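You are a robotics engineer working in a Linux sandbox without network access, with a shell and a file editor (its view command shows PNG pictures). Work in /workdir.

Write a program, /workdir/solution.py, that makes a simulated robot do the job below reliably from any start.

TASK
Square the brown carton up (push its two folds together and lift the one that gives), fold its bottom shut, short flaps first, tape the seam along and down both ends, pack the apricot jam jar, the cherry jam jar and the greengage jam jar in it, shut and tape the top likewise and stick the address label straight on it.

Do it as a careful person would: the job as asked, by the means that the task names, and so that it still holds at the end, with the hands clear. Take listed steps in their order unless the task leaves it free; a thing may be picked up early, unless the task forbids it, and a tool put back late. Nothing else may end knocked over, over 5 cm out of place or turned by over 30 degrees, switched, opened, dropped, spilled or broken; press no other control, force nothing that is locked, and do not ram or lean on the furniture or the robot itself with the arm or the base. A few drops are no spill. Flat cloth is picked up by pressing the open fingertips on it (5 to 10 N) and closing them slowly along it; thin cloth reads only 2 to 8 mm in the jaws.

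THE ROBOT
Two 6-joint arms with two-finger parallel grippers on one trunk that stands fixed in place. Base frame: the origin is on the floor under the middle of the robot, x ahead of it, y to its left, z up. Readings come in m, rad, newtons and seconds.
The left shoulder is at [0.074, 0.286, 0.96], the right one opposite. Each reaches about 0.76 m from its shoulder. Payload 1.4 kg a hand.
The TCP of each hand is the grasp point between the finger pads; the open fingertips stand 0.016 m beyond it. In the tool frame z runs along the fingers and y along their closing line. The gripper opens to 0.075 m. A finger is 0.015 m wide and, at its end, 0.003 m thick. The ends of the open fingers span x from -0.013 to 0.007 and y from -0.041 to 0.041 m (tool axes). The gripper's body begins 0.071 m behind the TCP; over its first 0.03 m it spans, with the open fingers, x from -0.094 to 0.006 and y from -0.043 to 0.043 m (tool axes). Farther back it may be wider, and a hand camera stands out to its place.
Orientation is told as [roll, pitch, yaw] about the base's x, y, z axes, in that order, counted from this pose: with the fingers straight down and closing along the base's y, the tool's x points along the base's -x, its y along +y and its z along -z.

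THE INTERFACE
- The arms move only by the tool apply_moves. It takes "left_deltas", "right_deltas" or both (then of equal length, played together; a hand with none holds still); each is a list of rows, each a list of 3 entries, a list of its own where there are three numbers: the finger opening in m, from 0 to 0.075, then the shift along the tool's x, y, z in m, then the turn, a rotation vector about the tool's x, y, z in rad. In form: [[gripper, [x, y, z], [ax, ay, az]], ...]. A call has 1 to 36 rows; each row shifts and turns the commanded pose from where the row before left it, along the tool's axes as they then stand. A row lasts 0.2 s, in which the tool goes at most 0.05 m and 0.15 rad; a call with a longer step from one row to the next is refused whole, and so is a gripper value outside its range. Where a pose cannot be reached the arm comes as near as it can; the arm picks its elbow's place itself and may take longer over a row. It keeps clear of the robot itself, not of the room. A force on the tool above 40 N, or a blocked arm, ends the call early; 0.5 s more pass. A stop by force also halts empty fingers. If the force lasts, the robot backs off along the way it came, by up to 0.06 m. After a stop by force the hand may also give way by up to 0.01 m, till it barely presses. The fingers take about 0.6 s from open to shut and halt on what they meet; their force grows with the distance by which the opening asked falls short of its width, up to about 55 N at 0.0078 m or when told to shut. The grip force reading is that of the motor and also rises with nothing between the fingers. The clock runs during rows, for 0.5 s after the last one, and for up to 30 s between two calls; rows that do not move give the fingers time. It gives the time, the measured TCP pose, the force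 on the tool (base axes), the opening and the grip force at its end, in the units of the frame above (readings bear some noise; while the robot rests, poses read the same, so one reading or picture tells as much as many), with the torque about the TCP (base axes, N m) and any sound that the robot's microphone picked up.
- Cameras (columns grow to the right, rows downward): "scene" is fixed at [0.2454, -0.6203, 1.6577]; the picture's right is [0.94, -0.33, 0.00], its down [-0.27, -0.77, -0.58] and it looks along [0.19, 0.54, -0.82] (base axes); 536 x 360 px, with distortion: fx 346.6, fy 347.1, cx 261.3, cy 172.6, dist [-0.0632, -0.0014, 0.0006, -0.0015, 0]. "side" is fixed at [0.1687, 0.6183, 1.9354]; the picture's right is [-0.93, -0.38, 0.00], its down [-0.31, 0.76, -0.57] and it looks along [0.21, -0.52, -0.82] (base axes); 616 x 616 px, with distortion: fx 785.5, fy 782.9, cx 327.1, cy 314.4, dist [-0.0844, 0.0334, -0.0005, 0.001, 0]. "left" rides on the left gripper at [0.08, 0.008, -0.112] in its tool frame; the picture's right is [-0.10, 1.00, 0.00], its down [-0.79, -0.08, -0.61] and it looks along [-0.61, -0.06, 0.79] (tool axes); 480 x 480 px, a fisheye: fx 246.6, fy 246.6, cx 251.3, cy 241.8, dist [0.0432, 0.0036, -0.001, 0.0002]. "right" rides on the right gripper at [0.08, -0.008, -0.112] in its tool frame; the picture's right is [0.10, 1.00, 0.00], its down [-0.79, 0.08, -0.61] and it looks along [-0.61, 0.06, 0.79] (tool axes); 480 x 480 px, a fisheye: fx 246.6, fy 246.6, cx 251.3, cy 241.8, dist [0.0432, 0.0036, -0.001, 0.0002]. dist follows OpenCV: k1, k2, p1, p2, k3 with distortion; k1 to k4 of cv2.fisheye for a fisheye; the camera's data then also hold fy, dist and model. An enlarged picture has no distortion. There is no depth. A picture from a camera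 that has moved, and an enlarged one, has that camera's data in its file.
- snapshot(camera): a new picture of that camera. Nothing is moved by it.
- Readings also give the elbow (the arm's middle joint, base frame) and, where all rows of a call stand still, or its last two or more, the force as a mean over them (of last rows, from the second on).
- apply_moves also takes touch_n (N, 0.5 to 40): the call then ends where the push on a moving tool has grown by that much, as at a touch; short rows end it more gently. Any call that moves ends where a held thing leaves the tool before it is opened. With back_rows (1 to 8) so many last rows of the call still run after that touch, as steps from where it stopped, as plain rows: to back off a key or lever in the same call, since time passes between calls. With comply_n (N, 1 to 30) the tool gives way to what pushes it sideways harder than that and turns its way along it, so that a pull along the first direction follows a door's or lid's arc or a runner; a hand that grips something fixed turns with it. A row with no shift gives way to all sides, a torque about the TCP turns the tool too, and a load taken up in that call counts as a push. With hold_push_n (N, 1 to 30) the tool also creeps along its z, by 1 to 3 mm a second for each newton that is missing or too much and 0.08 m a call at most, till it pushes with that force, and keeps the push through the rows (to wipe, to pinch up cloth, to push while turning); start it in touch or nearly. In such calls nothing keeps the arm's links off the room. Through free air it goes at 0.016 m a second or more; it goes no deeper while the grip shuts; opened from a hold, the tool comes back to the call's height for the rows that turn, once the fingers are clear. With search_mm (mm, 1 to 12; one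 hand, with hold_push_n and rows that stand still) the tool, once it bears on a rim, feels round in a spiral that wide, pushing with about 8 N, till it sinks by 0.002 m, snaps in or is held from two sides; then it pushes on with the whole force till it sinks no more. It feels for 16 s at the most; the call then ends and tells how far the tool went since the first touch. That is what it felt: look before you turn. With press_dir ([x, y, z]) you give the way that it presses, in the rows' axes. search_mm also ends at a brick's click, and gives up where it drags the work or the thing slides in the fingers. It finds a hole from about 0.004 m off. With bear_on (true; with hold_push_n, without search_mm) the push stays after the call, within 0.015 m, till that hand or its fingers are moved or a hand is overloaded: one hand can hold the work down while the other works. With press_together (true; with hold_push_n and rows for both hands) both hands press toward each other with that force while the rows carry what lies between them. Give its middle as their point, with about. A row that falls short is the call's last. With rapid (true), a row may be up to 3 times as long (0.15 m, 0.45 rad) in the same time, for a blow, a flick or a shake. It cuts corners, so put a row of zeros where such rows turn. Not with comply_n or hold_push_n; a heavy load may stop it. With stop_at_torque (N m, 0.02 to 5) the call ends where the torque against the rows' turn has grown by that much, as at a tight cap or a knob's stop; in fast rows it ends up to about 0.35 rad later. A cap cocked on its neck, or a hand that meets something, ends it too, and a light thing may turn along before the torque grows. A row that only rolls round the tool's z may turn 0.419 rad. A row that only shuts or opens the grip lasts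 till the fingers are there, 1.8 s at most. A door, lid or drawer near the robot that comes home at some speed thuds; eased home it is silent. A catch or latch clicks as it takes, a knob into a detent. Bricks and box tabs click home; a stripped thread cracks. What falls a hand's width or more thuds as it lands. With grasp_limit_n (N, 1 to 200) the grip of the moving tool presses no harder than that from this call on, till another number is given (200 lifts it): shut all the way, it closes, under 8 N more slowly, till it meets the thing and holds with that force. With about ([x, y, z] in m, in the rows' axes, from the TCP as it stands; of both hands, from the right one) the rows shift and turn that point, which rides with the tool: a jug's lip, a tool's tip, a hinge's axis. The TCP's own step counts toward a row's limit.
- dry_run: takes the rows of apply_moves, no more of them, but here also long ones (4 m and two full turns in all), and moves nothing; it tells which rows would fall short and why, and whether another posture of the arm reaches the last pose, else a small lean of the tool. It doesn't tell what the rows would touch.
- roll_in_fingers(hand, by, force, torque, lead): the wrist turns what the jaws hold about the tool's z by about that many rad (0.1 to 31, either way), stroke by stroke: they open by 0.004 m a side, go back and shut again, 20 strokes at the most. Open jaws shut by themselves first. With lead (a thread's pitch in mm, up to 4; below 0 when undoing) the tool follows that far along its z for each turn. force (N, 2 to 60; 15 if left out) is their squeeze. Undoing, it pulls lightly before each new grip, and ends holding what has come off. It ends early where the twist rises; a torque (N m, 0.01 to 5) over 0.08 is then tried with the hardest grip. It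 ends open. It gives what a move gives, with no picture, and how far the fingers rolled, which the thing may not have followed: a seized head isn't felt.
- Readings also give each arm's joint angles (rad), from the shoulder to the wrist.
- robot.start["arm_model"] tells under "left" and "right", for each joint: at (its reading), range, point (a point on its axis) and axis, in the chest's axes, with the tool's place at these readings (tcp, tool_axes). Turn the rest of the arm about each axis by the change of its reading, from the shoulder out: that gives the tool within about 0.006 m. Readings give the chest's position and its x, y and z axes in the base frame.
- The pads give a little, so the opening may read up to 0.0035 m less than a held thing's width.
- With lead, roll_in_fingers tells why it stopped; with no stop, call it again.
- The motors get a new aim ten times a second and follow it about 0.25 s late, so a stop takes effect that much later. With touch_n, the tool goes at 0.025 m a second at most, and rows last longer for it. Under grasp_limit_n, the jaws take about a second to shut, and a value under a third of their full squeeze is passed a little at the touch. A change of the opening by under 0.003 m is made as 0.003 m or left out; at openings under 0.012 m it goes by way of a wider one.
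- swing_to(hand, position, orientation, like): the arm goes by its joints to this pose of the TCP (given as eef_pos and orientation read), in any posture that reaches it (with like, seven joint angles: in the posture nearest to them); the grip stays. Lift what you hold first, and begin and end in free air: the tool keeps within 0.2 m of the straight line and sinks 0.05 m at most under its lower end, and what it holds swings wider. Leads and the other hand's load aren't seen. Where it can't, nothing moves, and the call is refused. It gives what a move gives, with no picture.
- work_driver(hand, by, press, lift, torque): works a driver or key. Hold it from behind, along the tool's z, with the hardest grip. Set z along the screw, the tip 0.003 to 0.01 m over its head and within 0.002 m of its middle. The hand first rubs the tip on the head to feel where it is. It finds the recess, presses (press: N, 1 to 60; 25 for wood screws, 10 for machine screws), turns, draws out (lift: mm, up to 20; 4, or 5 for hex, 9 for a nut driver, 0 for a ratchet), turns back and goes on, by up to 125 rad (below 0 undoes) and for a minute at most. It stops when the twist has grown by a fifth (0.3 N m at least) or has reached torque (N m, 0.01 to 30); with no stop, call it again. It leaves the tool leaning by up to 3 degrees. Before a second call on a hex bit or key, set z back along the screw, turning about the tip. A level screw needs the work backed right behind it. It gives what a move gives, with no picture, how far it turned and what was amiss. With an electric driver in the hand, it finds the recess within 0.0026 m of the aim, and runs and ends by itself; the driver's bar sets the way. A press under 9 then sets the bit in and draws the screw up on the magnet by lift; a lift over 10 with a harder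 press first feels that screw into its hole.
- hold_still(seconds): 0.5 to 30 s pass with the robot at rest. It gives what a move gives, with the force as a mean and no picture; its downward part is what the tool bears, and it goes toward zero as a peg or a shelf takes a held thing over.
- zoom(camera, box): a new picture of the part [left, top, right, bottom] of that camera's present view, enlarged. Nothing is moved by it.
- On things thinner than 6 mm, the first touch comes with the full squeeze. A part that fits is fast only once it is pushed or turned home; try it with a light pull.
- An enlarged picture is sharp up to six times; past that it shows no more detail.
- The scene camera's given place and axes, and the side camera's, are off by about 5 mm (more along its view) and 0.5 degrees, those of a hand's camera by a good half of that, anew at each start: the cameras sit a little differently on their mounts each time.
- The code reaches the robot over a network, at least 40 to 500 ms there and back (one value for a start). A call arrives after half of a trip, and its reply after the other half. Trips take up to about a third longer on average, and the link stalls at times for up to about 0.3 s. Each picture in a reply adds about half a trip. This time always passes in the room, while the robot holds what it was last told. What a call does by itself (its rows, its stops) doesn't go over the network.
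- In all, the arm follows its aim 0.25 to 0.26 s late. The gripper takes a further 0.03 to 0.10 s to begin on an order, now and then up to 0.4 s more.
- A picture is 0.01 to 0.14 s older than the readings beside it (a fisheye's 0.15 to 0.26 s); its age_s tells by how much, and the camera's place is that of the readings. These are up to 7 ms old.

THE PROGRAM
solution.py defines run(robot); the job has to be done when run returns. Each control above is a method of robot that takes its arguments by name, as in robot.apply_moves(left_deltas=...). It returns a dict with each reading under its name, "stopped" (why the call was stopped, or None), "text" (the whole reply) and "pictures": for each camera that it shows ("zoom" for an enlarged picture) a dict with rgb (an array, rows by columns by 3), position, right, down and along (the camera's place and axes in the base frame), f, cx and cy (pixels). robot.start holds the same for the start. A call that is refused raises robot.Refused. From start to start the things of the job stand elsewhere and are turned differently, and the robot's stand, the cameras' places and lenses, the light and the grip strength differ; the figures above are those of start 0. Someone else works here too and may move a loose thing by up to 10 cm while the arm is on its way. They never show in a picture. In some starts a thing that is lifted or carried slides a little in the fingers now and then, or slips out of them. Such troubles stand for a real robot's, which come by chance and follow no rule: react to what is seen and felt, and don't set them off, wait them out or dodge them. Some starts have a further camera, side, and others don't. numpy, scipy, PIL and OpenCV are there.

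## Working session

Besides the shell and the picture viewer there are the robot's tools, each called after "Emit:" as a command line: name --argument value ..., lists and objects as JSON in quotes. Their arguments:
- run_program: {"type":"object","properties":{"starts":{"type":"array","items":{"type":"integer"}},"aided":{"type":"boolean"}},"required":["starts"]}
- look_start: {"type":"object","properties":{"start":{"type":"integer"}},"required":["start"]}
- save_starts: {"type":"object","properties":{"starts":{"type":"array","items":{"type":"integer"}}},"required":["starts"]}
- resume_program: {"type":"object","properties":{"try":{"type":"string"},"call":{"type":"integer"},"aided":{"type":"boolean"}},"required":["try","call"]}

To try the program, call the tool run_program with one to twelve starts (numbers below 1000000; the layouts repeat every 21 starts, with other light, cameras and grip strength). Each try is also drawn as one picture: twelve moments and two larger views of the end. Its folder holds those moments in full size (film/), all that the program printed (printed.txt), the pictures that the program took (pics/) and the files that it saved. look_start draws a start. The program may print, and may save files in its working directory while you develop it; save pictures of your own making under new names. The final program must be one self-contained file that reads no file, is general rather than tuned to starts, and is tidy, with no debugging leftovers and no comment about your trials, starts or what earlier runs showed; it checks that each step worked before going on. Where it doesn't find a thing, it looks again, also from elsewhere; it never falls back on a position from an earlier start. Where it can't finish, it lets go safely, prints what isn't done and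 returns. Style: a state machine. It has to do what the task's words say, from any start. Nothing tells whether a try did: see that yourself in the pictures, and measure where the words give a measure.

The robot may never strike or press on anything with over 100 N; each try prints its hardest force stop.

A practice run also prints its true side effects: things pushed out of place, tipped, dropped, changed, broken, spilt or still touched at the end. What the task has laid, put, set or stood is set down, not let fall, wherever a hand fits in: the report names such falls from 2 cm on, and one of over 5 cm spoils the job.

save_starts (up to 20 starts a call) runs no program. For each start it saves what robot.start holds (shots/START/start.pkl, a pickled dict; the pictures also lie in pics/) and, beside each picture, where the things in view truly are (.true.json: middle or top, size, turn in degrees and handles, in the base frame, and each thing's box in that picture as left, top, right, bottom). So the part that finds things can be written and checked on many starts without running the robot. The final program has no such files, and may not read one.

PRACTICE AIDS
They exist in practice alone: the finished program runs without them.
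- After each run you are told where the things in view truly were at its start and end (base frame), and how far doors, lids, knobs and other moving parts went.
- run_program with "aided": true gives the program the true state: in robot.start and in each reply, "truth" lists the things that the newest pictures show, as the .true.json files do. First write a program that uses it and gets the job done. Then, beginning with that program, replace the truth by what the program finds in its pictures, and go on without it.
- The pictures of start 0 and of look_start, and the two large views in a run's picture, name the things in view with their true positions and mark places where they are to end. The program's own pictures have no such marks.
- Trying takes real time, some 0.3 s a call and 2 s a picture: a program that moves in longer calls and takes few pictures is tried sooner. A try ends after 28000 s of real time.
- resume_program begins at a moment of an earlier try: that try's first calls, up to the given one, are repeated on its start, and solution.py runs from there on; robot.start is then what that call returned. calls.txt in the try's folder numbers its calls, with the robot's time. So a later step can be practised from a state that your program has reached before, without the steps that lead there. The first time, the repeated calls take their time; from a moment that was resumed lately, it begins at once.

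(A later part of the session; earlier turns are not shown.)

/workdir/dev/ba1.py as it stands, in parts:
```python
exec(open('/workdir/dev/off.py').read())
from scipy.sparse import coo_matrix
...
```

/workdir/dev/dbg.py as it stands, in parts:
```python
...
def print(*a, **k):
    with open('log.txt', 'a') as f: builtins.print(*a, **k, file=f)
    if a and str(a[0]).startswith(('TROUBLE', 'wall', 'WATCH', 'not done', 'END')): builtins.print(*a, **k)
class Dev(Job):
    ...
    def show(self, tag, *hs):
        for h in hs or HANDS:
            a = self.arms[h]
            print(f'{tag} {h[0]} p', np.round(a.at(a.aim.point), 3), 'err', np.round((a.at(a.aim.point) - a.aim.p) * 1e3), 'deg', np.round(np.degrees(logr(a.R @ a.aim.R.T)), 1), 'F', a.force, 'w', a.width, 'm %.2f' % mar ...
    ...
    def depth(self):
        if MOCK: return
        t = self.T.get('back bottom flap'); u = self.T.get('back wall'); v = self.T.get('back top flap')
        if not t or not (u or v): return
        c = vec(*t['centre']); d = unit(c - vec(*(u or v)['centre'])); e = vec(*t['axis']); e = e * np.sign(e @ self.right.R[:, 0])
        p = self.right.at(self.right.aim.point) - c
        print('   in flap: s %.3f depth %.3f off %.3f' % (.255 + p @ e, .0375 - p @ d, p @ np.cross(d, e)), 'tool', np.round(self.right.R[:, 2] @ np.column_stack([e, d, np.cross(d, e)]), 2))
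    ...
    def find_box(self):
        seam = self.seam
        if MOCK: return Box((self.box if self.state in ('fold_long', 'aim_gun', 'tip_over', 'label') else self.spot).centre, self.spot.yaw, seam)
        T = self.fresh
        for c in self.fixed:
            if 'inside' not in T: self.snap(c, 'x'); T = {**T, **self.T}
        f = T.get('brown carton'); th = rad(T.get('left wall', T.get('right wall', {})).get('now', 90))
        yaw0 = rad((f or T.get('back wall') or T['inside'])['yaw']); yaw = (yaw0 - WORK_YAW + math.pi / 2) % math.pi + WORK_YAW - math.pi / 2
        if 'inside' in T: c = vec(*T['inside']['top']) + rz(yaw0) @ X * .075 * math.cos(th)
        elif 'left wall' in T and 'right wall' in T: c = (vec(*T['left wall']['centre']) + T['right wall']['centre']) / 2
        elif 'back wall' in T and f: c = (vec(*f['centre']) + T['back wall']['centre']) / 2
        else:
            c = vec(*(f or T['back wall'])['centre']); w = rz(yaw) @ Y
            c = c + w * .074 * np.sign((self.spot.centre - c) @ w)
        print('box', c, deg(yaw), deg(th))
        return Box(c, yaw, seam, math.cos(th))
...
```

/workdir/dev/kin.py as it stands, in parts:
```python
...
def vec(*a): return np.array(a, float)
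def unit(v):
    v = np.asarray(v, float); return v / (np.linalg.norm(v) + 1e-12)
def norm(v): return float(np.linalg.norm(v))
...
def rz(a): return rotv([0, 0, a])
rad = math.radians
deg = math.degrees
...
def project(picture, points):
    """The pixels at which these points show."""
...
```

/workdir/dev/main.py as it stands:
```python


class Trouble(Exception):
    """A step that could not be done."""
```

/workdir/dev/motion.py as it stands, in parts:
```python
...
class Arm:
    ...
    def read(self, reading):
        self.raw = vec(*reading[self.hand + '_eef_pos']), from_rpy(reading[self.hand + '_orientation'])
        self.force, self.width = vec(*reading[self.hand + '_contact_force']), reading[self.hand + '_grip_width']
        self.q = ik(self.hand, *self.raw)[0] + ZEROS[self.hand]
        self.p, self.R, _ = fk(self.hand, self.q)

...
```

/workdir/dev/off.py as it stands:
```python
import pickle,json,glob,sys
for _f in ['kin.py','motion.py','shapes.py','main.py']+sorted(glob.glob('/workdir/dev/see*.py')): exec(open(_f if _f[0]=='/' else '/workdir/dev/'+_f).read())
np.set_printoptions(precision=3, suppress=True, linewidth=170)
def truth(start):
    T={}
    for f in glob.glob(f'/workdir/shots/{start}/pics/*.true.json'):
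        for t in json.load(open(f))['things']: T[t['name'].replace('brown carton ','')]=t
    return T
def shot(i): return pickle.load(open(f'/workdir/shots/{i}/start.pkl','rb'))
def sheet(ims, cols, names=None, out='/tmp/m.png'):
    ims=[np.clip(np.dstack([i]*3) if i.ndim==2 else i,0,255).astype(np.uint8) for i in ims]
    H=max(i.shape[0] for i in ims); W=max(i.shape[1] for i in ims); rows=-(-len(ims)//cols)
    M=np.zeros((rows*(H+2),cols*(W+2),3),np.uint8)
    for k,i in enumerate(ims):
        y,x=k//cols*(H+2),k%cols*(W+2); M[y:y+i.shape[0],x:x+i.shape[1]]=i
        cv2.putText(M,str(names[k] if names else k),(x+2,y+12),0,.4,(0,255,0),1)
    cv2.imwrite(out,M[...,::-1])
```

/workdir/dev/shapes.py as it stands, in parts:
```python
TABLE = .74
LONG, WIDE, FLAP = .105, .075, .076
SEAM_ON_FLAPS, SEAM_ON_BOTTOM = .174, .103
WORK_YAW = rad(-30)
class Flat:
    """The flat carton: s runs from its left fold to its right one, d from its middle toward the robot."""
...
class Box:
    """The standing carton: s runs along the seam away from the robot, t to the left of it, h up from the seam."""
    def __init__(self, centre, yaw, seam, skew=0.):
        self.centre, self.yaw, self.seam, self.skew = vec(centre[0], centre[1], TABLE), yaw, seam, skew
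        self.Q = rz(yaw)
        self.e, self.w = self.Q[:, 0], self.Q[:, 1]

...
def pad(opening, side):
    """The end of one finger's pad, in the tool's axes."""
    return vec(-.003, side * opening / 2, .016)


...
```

View /tmp/m.png

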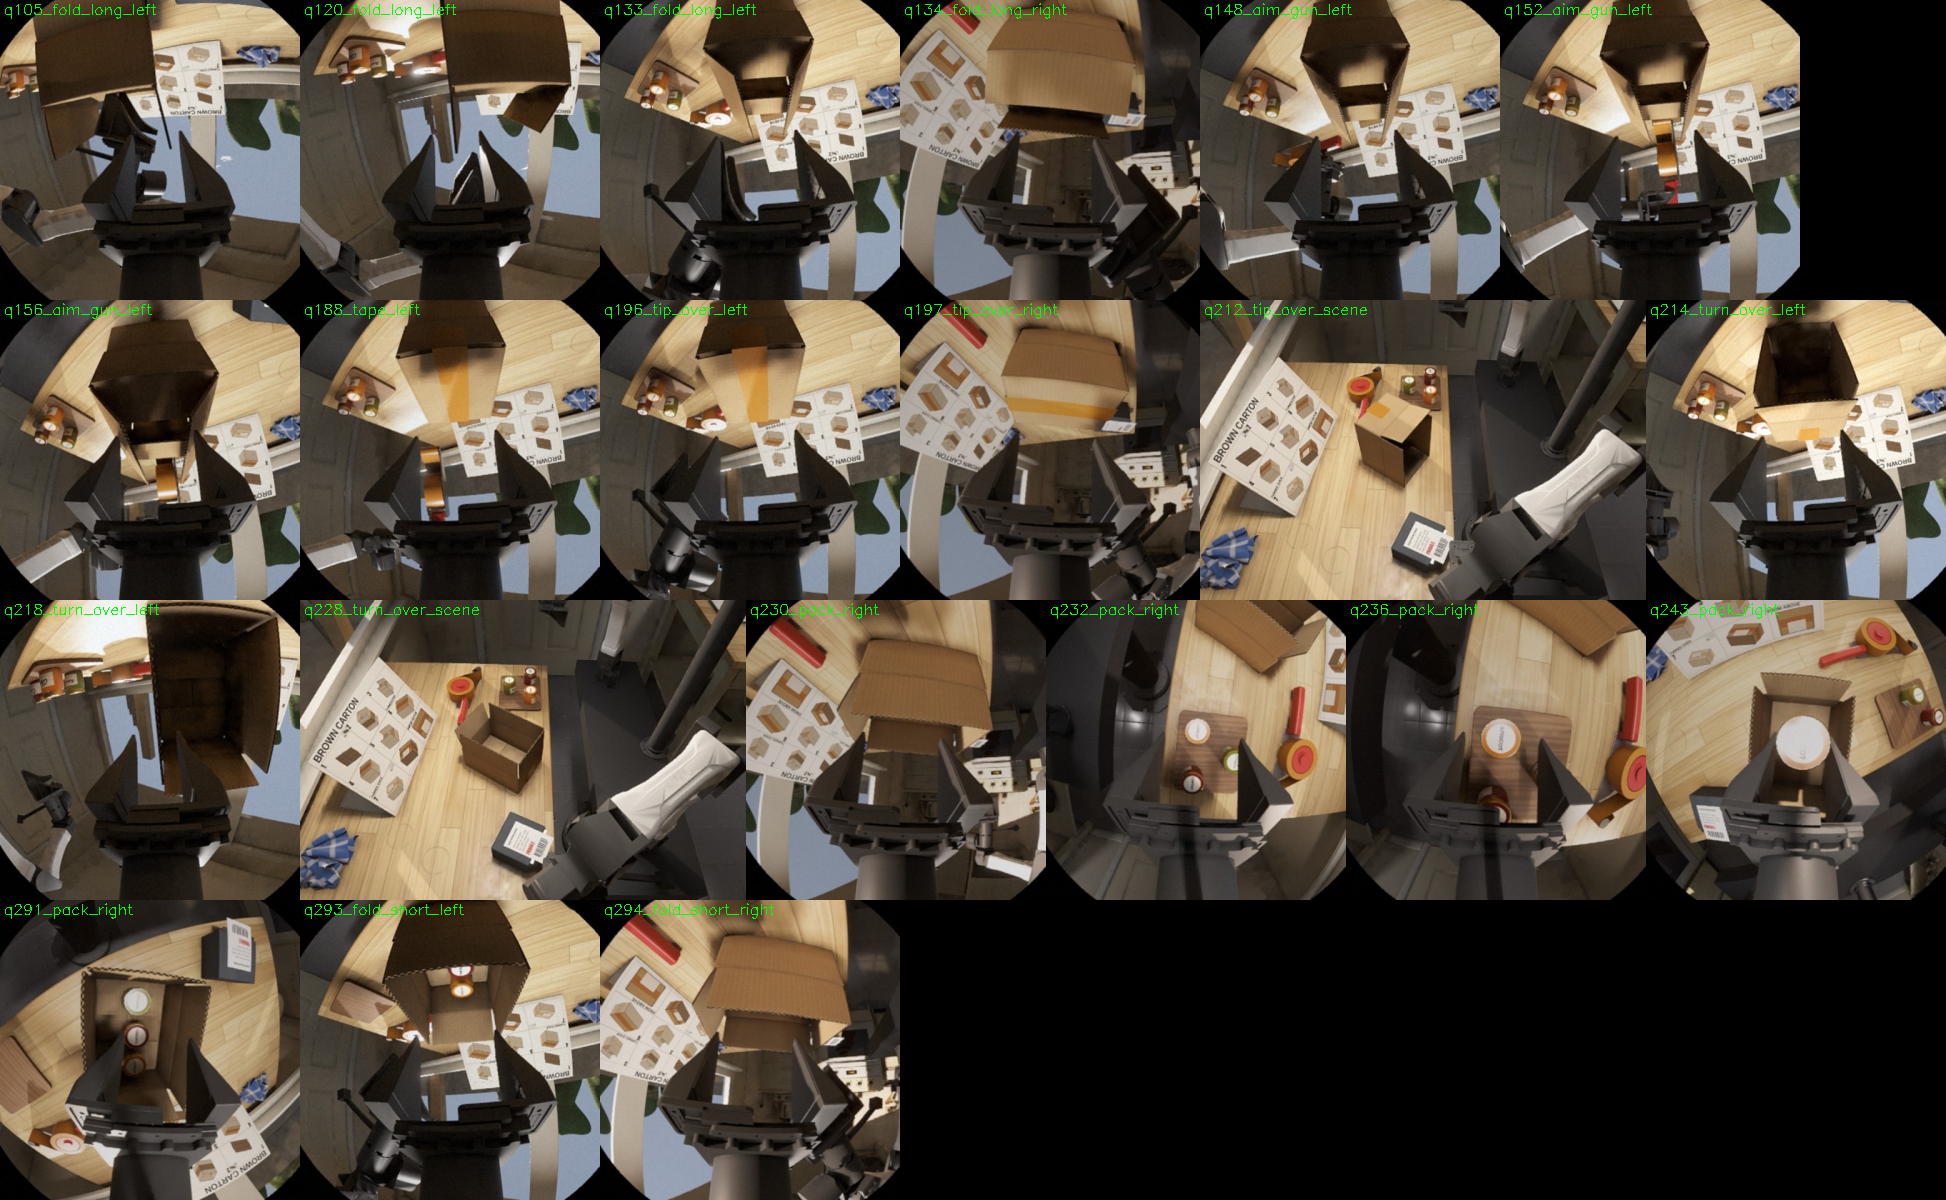

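```bash
cd /workdir; grep -h 'roller error\|NO GUN' runs/092_start*/log.txt; grep '^roll ' runs/092_start3/log.txt | cut -c1-130; sed -n 1,38p dev/kin.py; sed -n 1,200p dev/see1.py | grep -n 'def \|"""'; grep -n 'def corrected' -A14 dev/see1.py
```

```text
roller error [-7. -9.  7.]
roller error [-2.  1. -3.]
roll 0.121 -0.068 -10 1 0 at [123.  -1. -74.] true [120.  -1. -77.] F [ 3.  1. -5.] 
roll 0.117 -0.058 -10 6 0 at [117.  -3. -65.] true [119.  -3. -69.] F [ 8.  2. -6.] 
roll 0.117 -0.040 -10 7 0 at [116.  -3. -48.] true [121.  -3. -52.] F [ 6.  0. -4.] 
roll 0.117 -0.016 -10 6 0 at [117.  -1. -26.] true [120.  -2. -30.] F [ 5.  0. -6.] rip
roll 0.117 -0.006 -5 3.2 0 at [118.   2.  -9.] true [121.   1. -12.] F [ 6.  2. -4.] rip
roll 0.117 0.000 -5 3.2 0 at [119.  -0.  -6.] true [122.   0. -11.] F [ 4.  1. -6.] 
roll 0.117 0.006 -5 3.2 0 at [119.  -1.  -3.] true [121.  -0.  -7.] F [ 3.  0. -6.] 
roll 0.117 0.012 -5 3.2 0 at [118.  -2.   3.] true [119.  -2.  -1.] F [ 3. -0. -4.] 
roll 0.117 0.018 -5 3.2 0 at [100.  -3.  16.] true [99. -2. 12.] F [ 0. -1. -4.] 
roll 0.100 0.012 0 0 9 at [86. -3. 12.] true [83. -2. 12.] F [1. 0. 6.] rip
roll 0.080 0.012 0 1.2 9 at [82. -0. 12.] true [80. -1. 11.] F [2. 1. 6.] 
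roll 0.055 0.012 0 1.2 9 at [63.  3. 12.] true [61.  1. 11.] F [2. 1. 5.] rip
roll 0.027 0.012 0 1.2 9 at [31.  1. 12.] true [30.  1. 12.] F [2. 0. 5.] rip
roll -0.015 0.012 16 1.2 9 at [-21.  -2.  12.] true [-21.  -0.  11.] F [2. 1. 4.] rip, rip
roll -0.050 0.012 36 1.2 9 at [-54.  -1.  12.] true [-54.  -2.  11.] F [ 1. -0.  4.] rip
roll -0.072 0.012 54 1.2 9 at [-71.   2.  10.] true [-67.   4.  11.] F [1. 1. 6.] rip
roll -0.090 0.012 54 1.2 7 at [-90.   0.  11.] true [-88.   0.  12.] F [ 2. -1.  2.] rip
roll -0.102 0.015 54 2 3 at [-115.    0.    7.] true [-115.   -1.    5.] F [-1. -2. -3.] rip
roll -0.109 0.015 54 2 3 at [-130.   -9.  -13.] true [-128.   -8.  -15.] F [ 1. -1. -4.] 
roll -0.119 -0.019 54 -2 1.2 at [-120.   -3.  -25.] true [-120.   -2.  -27.] F [-1.  1. -3.] 
roll -0.117 -0.023 54 -5 1.2 at [-117.   -1.  -24.] true [-120.   -0.  -26.] F [-6. -0. -4.] rip
roll -0.117 -0.041 54 -6 1.2 at [-117.    1.  -38.] true [-120.    4.  -41.] F [-5. -1. -2.] rip
roll -0.117 -0.055 54 -6 1.2 at [-117.    1.  -55.] true [-121.    3.  -58.] F [-6.  1. -2.] 
roll -0.117 -0.055 42 -2 0 at [-118.    5.  -48.] true [-122.    6.  -53.] F [-3. -1. -5.] 
roll -0.117 -0.055 32 -2 0 at [-120.    7.  -46.] true [-123.    6.  -50.] F [-3.  0. -5.] snap
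import math, time
import numpy as np
import cv2
from scipy.linalg import block_diag
from scipy.sparse import coo_matrix
from scipy.sparse.csgraph import connected_components
from scipy.spatial.transform import Rotation as Rot

def vec(*a): return np.array(a, float)
def unit(v):
    v = np.asarray(v, float); return v / (np.linalg.norm(v) + 1e-12)
def norm(v): return float(np.linalg.norm(v))
def rotv(v): return Rot.from_rotvec(v).as_matrix()
def logr(R): return Rot.from_matrix(R).as_rotvec()
def rx(a): return rotv([a, 0, 0])
def ry(a): return rotv([0, a, 0])
def rz(a): return rotv([0, 0, a])
rad = math.radians
deg = math.degrees
X, Y, Z = np.eye(3)
DOWN = np.diag([-1., 1, -1])
def from_rpy(o): return Rot.from_euler('xyz', o).as_matrix() @ DOWN
def to_rpy(R): return Rot.from_matrix(R @ DOWN).as_euler('xyz')
def frame(z, x=None, y=None):
    z = unit(z)
    if x is not None:
        x = unit(np.asarray(x, float) - np.dot(x, z) * z); y = np.cross(z, x)
    else:
        y = unit(np.asarray(y, float) - np.dot(y, z) * z); x = np.cross(y, z)
    return np.column_stack([x, y, z])

BASE = {'left': vec(.06, .3, .96), 'right': vec(.06, -.3, .96)}
LO = vec(-2.58, -1.535, .035, -1.535, .035, -2.059)
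HI = vec(3.01, 2.059, 3.054, 1.535, 3.106, 2.059)
UP, FORE, BEND, L4, L5, OFF = .264, .2523, .2403, .074, .167, .044
ZEROS = {'left': np.zeros(6), 'right': np.zeros(6)}
def ik(hand, p, R):
    sg = 1 if hand == 'right' else -1
7:def crossing(v):
8:    """The matrices that take the cross product with these vectors."""
12:def corrected(picture, joints, mount):
13:    """The picture with its camera where it truly is, given the errors of the joints' readings and of its mount."""
22:def features(picture):
23:    """The picture's SIFT features: their rays in the camera's axes, and their descriptors."""
31:def matches(pictures, found, a, b):
32:    """The numbers of the features that two pictures share."""
48:def tracks(pictures):
49:    """Each sighting of a spot that shows in several pictures: the picture's number, the spot's number, the ray."""
59:def summed(index, values, count):
65:def calibration(pictures):
66:    """Adjusts the joints' zeros and the cameras' mounts until all pictures agree on the room and on the table's height.
67:    Gives both, and the number of sightings that agree."""
12:def corrected(picture, joints, mount):
13-    """The picture with its camera where it truly is, given the errors of the joints' readings and of its mount."""
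14-    place, axes = picture['position'] + picture['axes'] @ mount[:3], picture['axes'] @ rotv(mount[3:])
15-    hand = picture['camera']
16-    if hand in HANDS:
17-        (p0, R0, _), (p1, R1, _) = fk(hand, picture['q'] - ZEROS[hand]), fk(hand, picture['q'] + joints)
18-        place, axes = p1 + R1 @ R0.T @ (place - p0), R1 @ R0.T @ axes
19-    return {**picture, 'position': place, 'axes': axes}
20-
21-
22-def features(picture):
23-    """The picture's SIFT features: their rays in the camera's axes, and their descriptors."""
24-    grey = cv2.createCLAHE(2., (4, 4)).apply(cv2.cvtColor(picture['rgb'], cv2.COLOR_RGB2GRAY))
25-    points, descriptors = cv2.SIFT_create(1800, contrastThreshold=.015).detectAndCompute(grey, picture['clear'])
26-    if len(points) < 20:
```

```bash
cd /workdir
cat > dev/see2.py <<'E'


BLURS = (1.2, 2.5, 5., 10.)


def with_edges(picture):
    """Adds, for several blurs, how strongly each pixel lies on an edge: the cosine and sine of twice the edge's normal."""
    image = cv2.GaussianBlur(np.log(picture['rgb'].astype(np.float32) + 25), (0, 0), .8)
    across, down = cv2.Sobel(image, -1, 1, 0, scale=1 / 8), cv2.Sobel(image, -1, 0, 1, scale=1 / 8)
    xx, yy, xy = (across * across).mean(2), (down * down).mean(2), (across * down).mean(2)
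    field = np.dstack([xx - yy, 2 * xy]) * (picture['clear'] / (xx + yy + .025 ** 2))[..., None].astype(np.float32)
    edges = [(cv2.GaussianBlur(field, (0, 0), blur) - cv2.GaussianBlur(field, (0, 0), 3 * blur)) * picture['clear'][..., None] * blur
             for blur in BLURS]
    return {**picture, 'edges': [np.pad(layer, ((1, 1), (1, 1), (0, 0))) for layer in edges]}


def sampled(segments, spacing=.012):
    """Short pieces along these segments, each as its two ends."""
    pieces = []
    for a, b in np.array(segments, float):
        count = max(2, round(norm(b - a) / spacing))
        share = (np.arange(count)[:, None] + [.3, .7]) / count
        pieces.append(a + share[..., None] * (b - a))
    return np.concatenate(pieces)


def in_sight(eye, points, panels):
    """Which points no panel hides from the eye; a panel is a corner and two sides."""
    rays, sight = eye - points, np.ones(len(points), bool)
    rays /= np.linalg.norm(rays, axis=1, keepdims=True)
    for corner, a, b in panels:
        dual = np.linalg.inv(np.column_stack([a, b, unit(np.cross(a, b))]))
        start, way = (points - corner) @ dual.T, rays @ dual.T
        reach = -start[:, 2] / (way[:, 2] + 1e-9)
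        hit = start[:, :2] + way[:, :2] * reach[:, None]
        sight &= ~((reach > 0) & (np.abs(start[:, 2]) > .0012) & (np.abs(hit - .5) < .495).all(1))
    return sight


def support(picture, pieces, blur):
    """How well the picture shows an edge along each piece, looking within about `blur` metres of it."""
    pixels = project(picture, pieces)
    middle, way = pixels.mean(-2), pixels[..., 1, :] - pixels[..., 0, :]
    distance = norm(pieces.reshape(-1, 3)[::7].mean(0) - picture['position'])
    layer = picture['edges'][int(np.argmin(np.abs(np.log(np.array(BLURS) * distance / (blur * picture['f'])))))]
    rows, columns = (np.clip(middle[..., k] + 1.5, 0, layer.shape[1 - k] - 1).astype(int) for k in (1, 0))
    field, (u, v) = layer[rows, columns], np.moveaxis(way, -1, 0)
    length = u * u + v * v + 1e-9
    return (field[..., 0] * (v * v - u * u) - field[..., 1] * 2 * u * v) / length * np.minimum(1, np.sqrt(length) / 2.5)


def placed(points, poses):
    """Points of a thing at several poses: x and y, yaw, and the skew of its own y axis."""
    x, y, yaw, skew = (poses[:, k].reshape(-1, *[1] * (points.ndim - 1)) for k in range(4))
    s, t = points[..., 0] + skew * points[..., 1], np.sqrt(1 - skew * skew) * points[..., 1]
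    return np.stack(np.broadcast_arrays(x + s * np.cos(yaw) - t * np.sin(yaw), y + s * np.sin(yaw) + t * np.cos(yaw),
                                        TABLE + points[..., 2]), -1)


def visible(pictures, pieces, panels, pose):
    """For each picture, which pieces of a thing's edges it can show."""
    corners = placed(np.array([(corner, corner + a, corner + b) for corner, a, b in panels]), pose[None])[0]
    panels = [(corner, a - corner, b - corner) for corner, a, b in corners]
    middles = placed(pieces.mean(1), pose[None])[0]
    return [in_sight(picture['position'], middles, panels) for picture in pictures]


def fitted(pictures, shape, pose, spread, count=1500):
    """The pose, within about that spread, at which the shape's edges lie best on those in the pictures, and its score."""
    pieces, panels = sampled(shape[0]), shape[1]
    random, spread = np.random.default_rng(0), np.array(spread, float)
    poses = pose + random.uniform(-1, 1, (count, 4)) * spread
    width = max(spread[0], .1 * spread[2])
    while True:
        width *= .55
        sights = visible(pictures, pieces, panels, pose)
        scores = sum(support(picture, placed(pieces[sight], poses), np.clip(width * .5, .0012, .008)).sum(1)
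                     for picture, sight in zip(pictures, sights) if sight.any())
        best = poses[np.argsort(-scores)[:20]]
        pose = best[0]
        if width < .0008:
            return best[:8].mean(0), float(scores.max() / sum(sight.sum() for sight in sights))
        step = width * vec(.45, .45, 5, 6) * (spread > 0)
        poses = np.concatenate([best, best[np.arange(280) ** 2 * 20 // 280 ** 2] + random.normal(size=(280, 4)) * step])
        poses[:, 3] = np.clip(poses[:, 3], -.6, .6)


def flap_shape(seam, side, angle):
    """The edges and the panel of a carton's upper flap."""
    s, t = side
    outward, a = vec(s, t, 0), rad(angle)
    along, up = vec(t * (LONG - .004), s * (WIDE - .005), 0), (Z * math.cos(a) - outward * math.sin(a)) * FLAP
    hinge = vec(s * LONG, t * WIDE, seam - (.006 if s else .002))
    edges = [(hinge - along + up, hinge + along + up), (hinge - along, hinge - along + up), (hinge + along, hinge + along + up)]
    return edges, [(hinge - along, along * 2, up)]


def carton_shape(seam, angles):
    """The edges and panels of the standing carton, with its upper flaps folded in by these angles."""
    edges, panels = [], []
    for side, angle in zip(SIDES, angles):
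        s, t = side
        along, face = vec(t * LONG, s * WIDE, 0), vec(s * (LONG + .002), t * (WIDE + .002), 0)
        top = Z * (seam - (.006 if s else .002))
        edges += [(face - along, face + along), (face - along + top, face + along + top)]
        panels.append((vec(s * LONG, t * WIDE, 0) - along, along * 2, top))
        if t:
            edges += [(face + along * k, face + along * k + top) for k in (-1, 1)]
        flap = flap_shape(seam, side, angle)
        edges, panels = edges + flap[0], panels + flap[1]
    return edges, panels


def flap_angle(pictures, pose, seam, angles, number):
    """The angle at which that flap best fits the pictures; it keeps its angle unless another fits clearly better."""
    others = carton_shape(seam, angles)[1]
    del others[2 * number + 1]
    options = np.arange(-30, 112, 2)
    pieces = np.array([sampled(flap_shape(seam, SIDES[number], angle)[0], .008) for angle in options])
    sights = visible(pictures, pieces.reshape(-1, 2, 3), others, pose)
    scores = sum((support(picture, placed(pieces, pose[None])[0], .002) * sight.reshape(len(options), -1)).sum(1)
                 for picture, sight in zip(pictures, sights))
    scores += 1.5 * np.exp(-((options - angles[number]) / 12) ** 2)
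    return float(options[scores.argmax()])


def locate_box(pictures, guess, reach, skew):
    """The standing carton near the guess, with its flaps' angles, and how well it fits."""
    pose, angles = vec(*guess.centre[:2], guess.yaw, guess.skew), list(guess.angles)
    for spread in (reach, reach, reach * 7, skew), (.006, .006, .05, min(skew, .06)):
        pose, score = fitted(pictures, carton_shape(guess.seam, angles), pose, spread, int(400 + 2e6 * spread[0] ** 2))
        for number in 2, 3, 0, 1:
            angles[number] = flap_angle(pictures, pose, guess.seam, angles, number)
    return Box(pose[:2], pose[2], guess.seam, pose[3], angles), score


def locate_tipped(pictures, guess, reach):
    """The carton that stands on its far end, with its open top toward the robot, and how well it fits."""
    edges, panels = carton_shape(SEAM_ON_BOTTOM, (0, 0, 0, 0))
    turn, shift = np.array([[0, 0, -1.], [0, 1, 0], [-1, 0, 0]]), vec(.086, 0, LONG + .002)
    shape = np.array(edges) @ turn + shift, [(corner @ turn + shift, a @ turn, b @ turn) for corner, a, b in panels]
    pose, score = fitted(pictures, shape, vec(*guess.centre[:2], guess.yaw, 0), (reach, reach, reach * 7, 0), int(400 + 2e6 * reach ** 2))
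    return Box(pose[:2], pose[2], 2 * LONG), score


def locate_flat(pictures, middle, yaw, reach, turn):
    """The flat carton near that place, and how well it fits."""
    corners = [vec(-.124, -.18, 0), vec(.124, -.18, 0), vec(.124, .18, 0), vec(-.124, .18, 0)]
    edges = [(corners[k - 1] + Z * z, corners[k] + Z * z) for k in range(4) for z in (.001, .01)]
    edges += [(vec(x * .05, .03, .011), vec(x * .122, .03, .011)) for x in (-1, 1)] * 3
    panels = [(corners[0] + Z * .01, X * .248, Y * .36)]
    pose, score = fitted(pictures, (edges, panels), vec(*middle[:2], yaw, 0), (reach, reach, turn, 0), int(400 + 6e5 * reach * turn / 8))
    return Flat(vec(*pose[:2], 0) + rz(pose[2]) @ Y * .18, pose[2]), score
E
python3 - <<'E'
import re
s=open('/workdir/dev/shapes.py').read()
s=s.replace("LONG, WIDE, FLAP = .105, .075, .076\nSEAM_ON_FLAPS, SEAM_ON_BOTTOM = .174, .103","LONG, WIDE, FLAP = .107, .077, .076\nSEAM_ON_FLAPS, SEAM_ON_BOTTOM = .174, .1\nSIDES = NEAR, FAR, LEFT, RIGHT = (-1, 0), (1, 0), (0, 1), (0, -1)")
s=s.replace("def __init__(self, centre, yaw, seam, skew=0.):\n        self.centre, self.yaw, self.seam, self.skew = vec(centre[0], centre[1], TABLE), yaw, seam, skew",
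"def __init__(self, centre, yaw, seam, skew=0., angles=(0, 0, 0, 0)):\n        self.centre, self.yaw, self.seam, self.skew = vec(centre[0], centre[1], TABLE), yaw, seam, skew\n        self.angles = tuple(angles)")
open('/workdir/dev/shapes.py','w').write(s)
E
cat > dev/ev.py <<'E'
exec(open('/workdir/dev/off.py').read())
def load(f):
    p,tr,h,TT=pickle.load(open(f,'rb')); T={t['name'].replace('brown carton ',''):t for t in tr or []}
    return with_edges(p),T,TT
def true_box(T,TT,seam):
    A={**TT,**T}; i=A['inside']; th=rad(A.get('left wall',A.get('right wall'))['now']); y0=rad(i['yaw'])
    yaw=(y0-WORK_YAW+math.pi/2)%math.pi+WORK_YAW-math.pi/2; top=seam<.15
    c=vec(*i['top'])+rz(y0)@X*.077*math.cos(th)
    names=['right top flap','left top flap','front top flap','back top flap'] if top else ['left bottom flap','right bottom flap','back bottom flap','front bottom flap']
    if abs(yaw-y0)<1 and top: names=[names[1],names[0],names[3],names[2]]
    return Box(c,yaw,seam,math.cos(th),[A[n]['now'] for n in names])
def draw(p,shape,pose,col=(0,255,0)):
    im=p['rgb'].copy(); pieces=sampled(shape[0]); s=visible([p],pieces,shape[1],pose)[0]
    for a,b in project(p,placed(pieces[s],pose[None])[0]): cv2.line(im,tuple(np.int32(a*8)),tuple(np.int32(b*8)),col,1,cv2.LINE_AA,3)
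    return im
def pose_of(b): return vec(*b.centre[:2],b.yaw,b.skew)
E
cat > /tmp/t1.py <<'E'
exec(open('/workdir/dev/ev.py').read())
rng=np.random.default_rng(1); ims=[]
for s in (1,3,5,8,12,17,19):
    L=sorted(glob.glob(f'/workdir/runs/092_start{s}/q*fold_short_*.pkl'))
    for k in range(0,len(L),4):
        P=[load(f) for f in L[k:k+2]]; T={**P[0][1],**P[1][1]}; seam=.174 if k==0 else .1
        tb=true_box(T,P[1][2],seam)
        g=Box(tb.centre+rng.uniform(-.025,.025,3),tb.yaw+rng.uniform(-.15,.15),seam,.15)
        t0=time.time(); b,sc=locate_box([p[0] for p in P],g,.035,.25)
        print(s,'err',np.round((b.centre-tb.centre)[:2]*1e3,1),'yaw %.1f skew %.1f'%(deg(b.yaw-tb.yaw),deg(b.skew-tb.skew)),b.angles,np.round(tb.angles),'sc %.2f t %.1f'%(sc,time.time()-t0))
        if s in (3,5): ims+=[draw(p[0],carton_shape(seam,b.angles),pose_of(b)) for p in P]
sheet(ims,3)
E
OMP_NUM_THREADS=1 timeout 200 python3 /tmp/t1.py
```

```text
Traceback (most recent call last):
  File "/tmp/t1.py", line 9, in <module>
    t0=time.time(); b,sc=locate_box([p[0] for p in P],g,.035,.25)
                         ~~~~~~~~~~^^^^^^^^^^^^^^^^^^^^^^^^^^^^^^
  File "<string>", line 133, in locate_box
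  File "<string>", line 119, in flap_angle
ValueError: setting an array element with a sequence. The requested array has an inhomogeneous shape after 1 dimensions. The detected shape was (71,) + inhomogeneous part.
```

View /tmp/m.png

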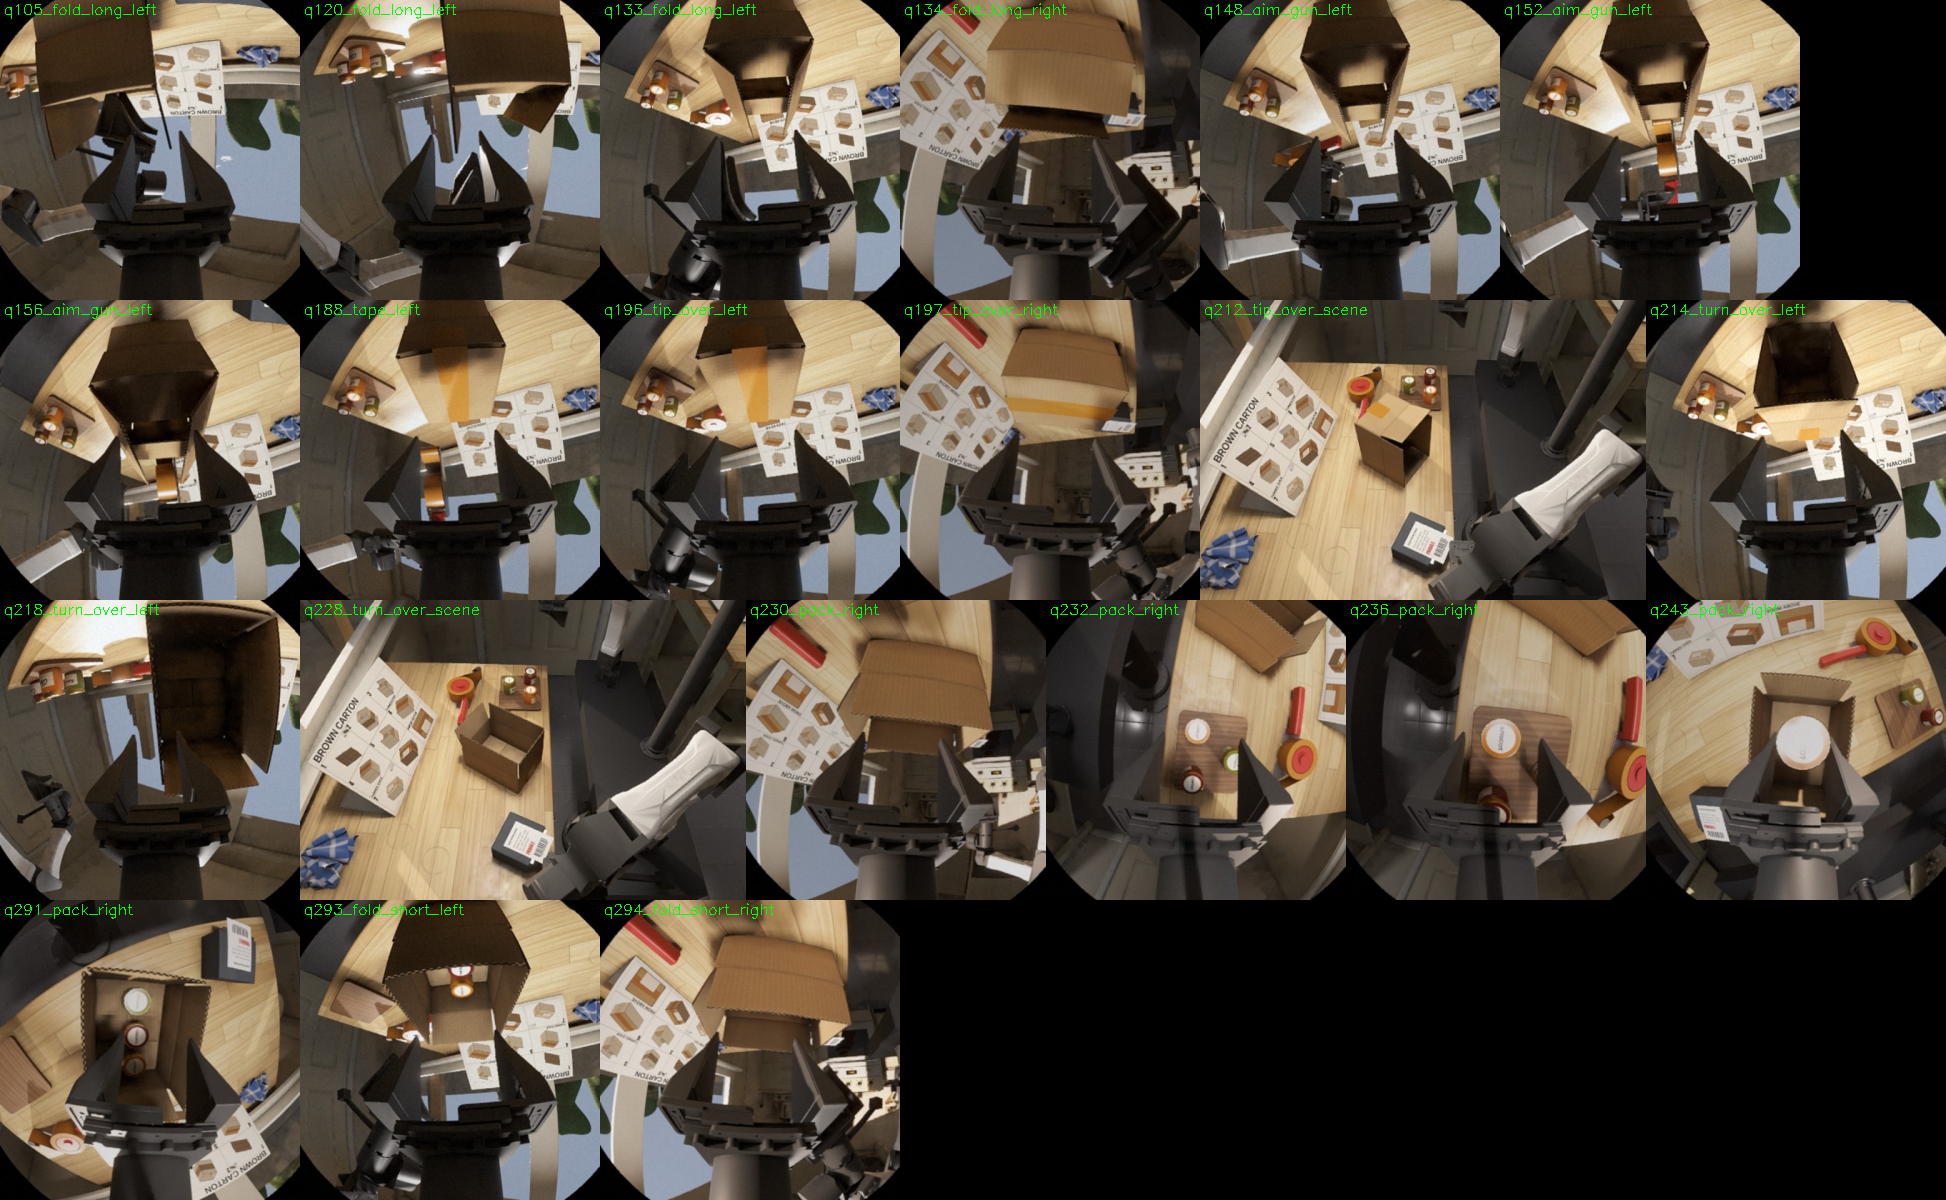

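```bash
cd /workdir; sed -i 's/count = max(2, round(norm(b - a) \/ spacing))/count = max(2, int(norm(b - a) \/ spacing + .51))/' dev/see2.py; OMP_NUM_THREADS=1 timeout 200 python3 /tmp/t1.py
```

```text
1 err [ 9.6 -1. ] yaw 0.6 skew -1.0 (-2.0, 6.0, -4.0, 0.0) [ 1. -0. -8. -0.] sc 0.15 t 0.6
3 err [ 0.9 -3.8] yaw 0.1 skew -0.1 (-2.0, 0.0, -8.0, 0.0) [ 1.  0. -5. -1.] sc 0.15 t 0.6
3 err [10.4 -0.9] yaw -0.7 skew 3.0 (-2.0, -12.0, 0.0, -2.0) [  1. -14.   1.  -0.] sc 0.17 t 0.5
5 err [7.5 0.1] yaw 3.8 skew 2.8 (-2.0, 2.0, 0.0, -2.0) [ 0. -0.  0. -0.] sc 0.17 t 0.6
8 err [2.  4.1] yaw -1.8 skew -4.0 (84.0, -10.0, 86.0, -2.0) [ 1.  1.  1. -0.] sc 0.10 t 0.5
12 err [14.8 -3.6] yaw 1.2 skew 7.7 (-6.0, 0.0, 0.0, -2.0) [ 1. -0.  0. -0.] sc 0.11 t 0.5
17 err [-2.8 -1.2] yaw -0.0 skew 3.7 (-4.0, 0.0, 0.0, 0.0) [ 0. -0.  0.  0.] sc 0.12 t 0.5
19 err [4.3 3.4] yaw 1.3 skew 3.1 (0.0, 2.0, -4.0, -2.0) [ 1. -0. -4. -0.] sc 0.16 t 0.5
```

```bash
cd /workdir; cat > /tmp/t2.py <<'E'
exec(open('/workdir/dev/ev.py').read())
ims=[]
for s,k in (1,0),(8,0),(12,0),(3,4):
    L=sorted(glob.glob(f'/workdir/runs/092_start{s}/q*fold_short_*.pkl'))
    P=[load(f) for f in L[k:k+2]]; T={**P[0][1],**P[1][1]}; seam=.174 if k==0 else .1
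    tb=true_box(T,P[1][2],seam)
    ims+=[draw(p[0],carton_shape(seam,tb.angles),pose_of(tb))[:330] for p in P]
    e=P[0][0]['edges'][1][1:-1,1:-1]; ims.append(np.dstack([128+e[...,0]*200,128+e[...,1]*200,128+0*e[...,0]])[:330])
sheet(ims,3)
E
OMP_NUM_THREADS=1 timeout 200 python3 /tmp/t2.py
```

```text
(no output)
```

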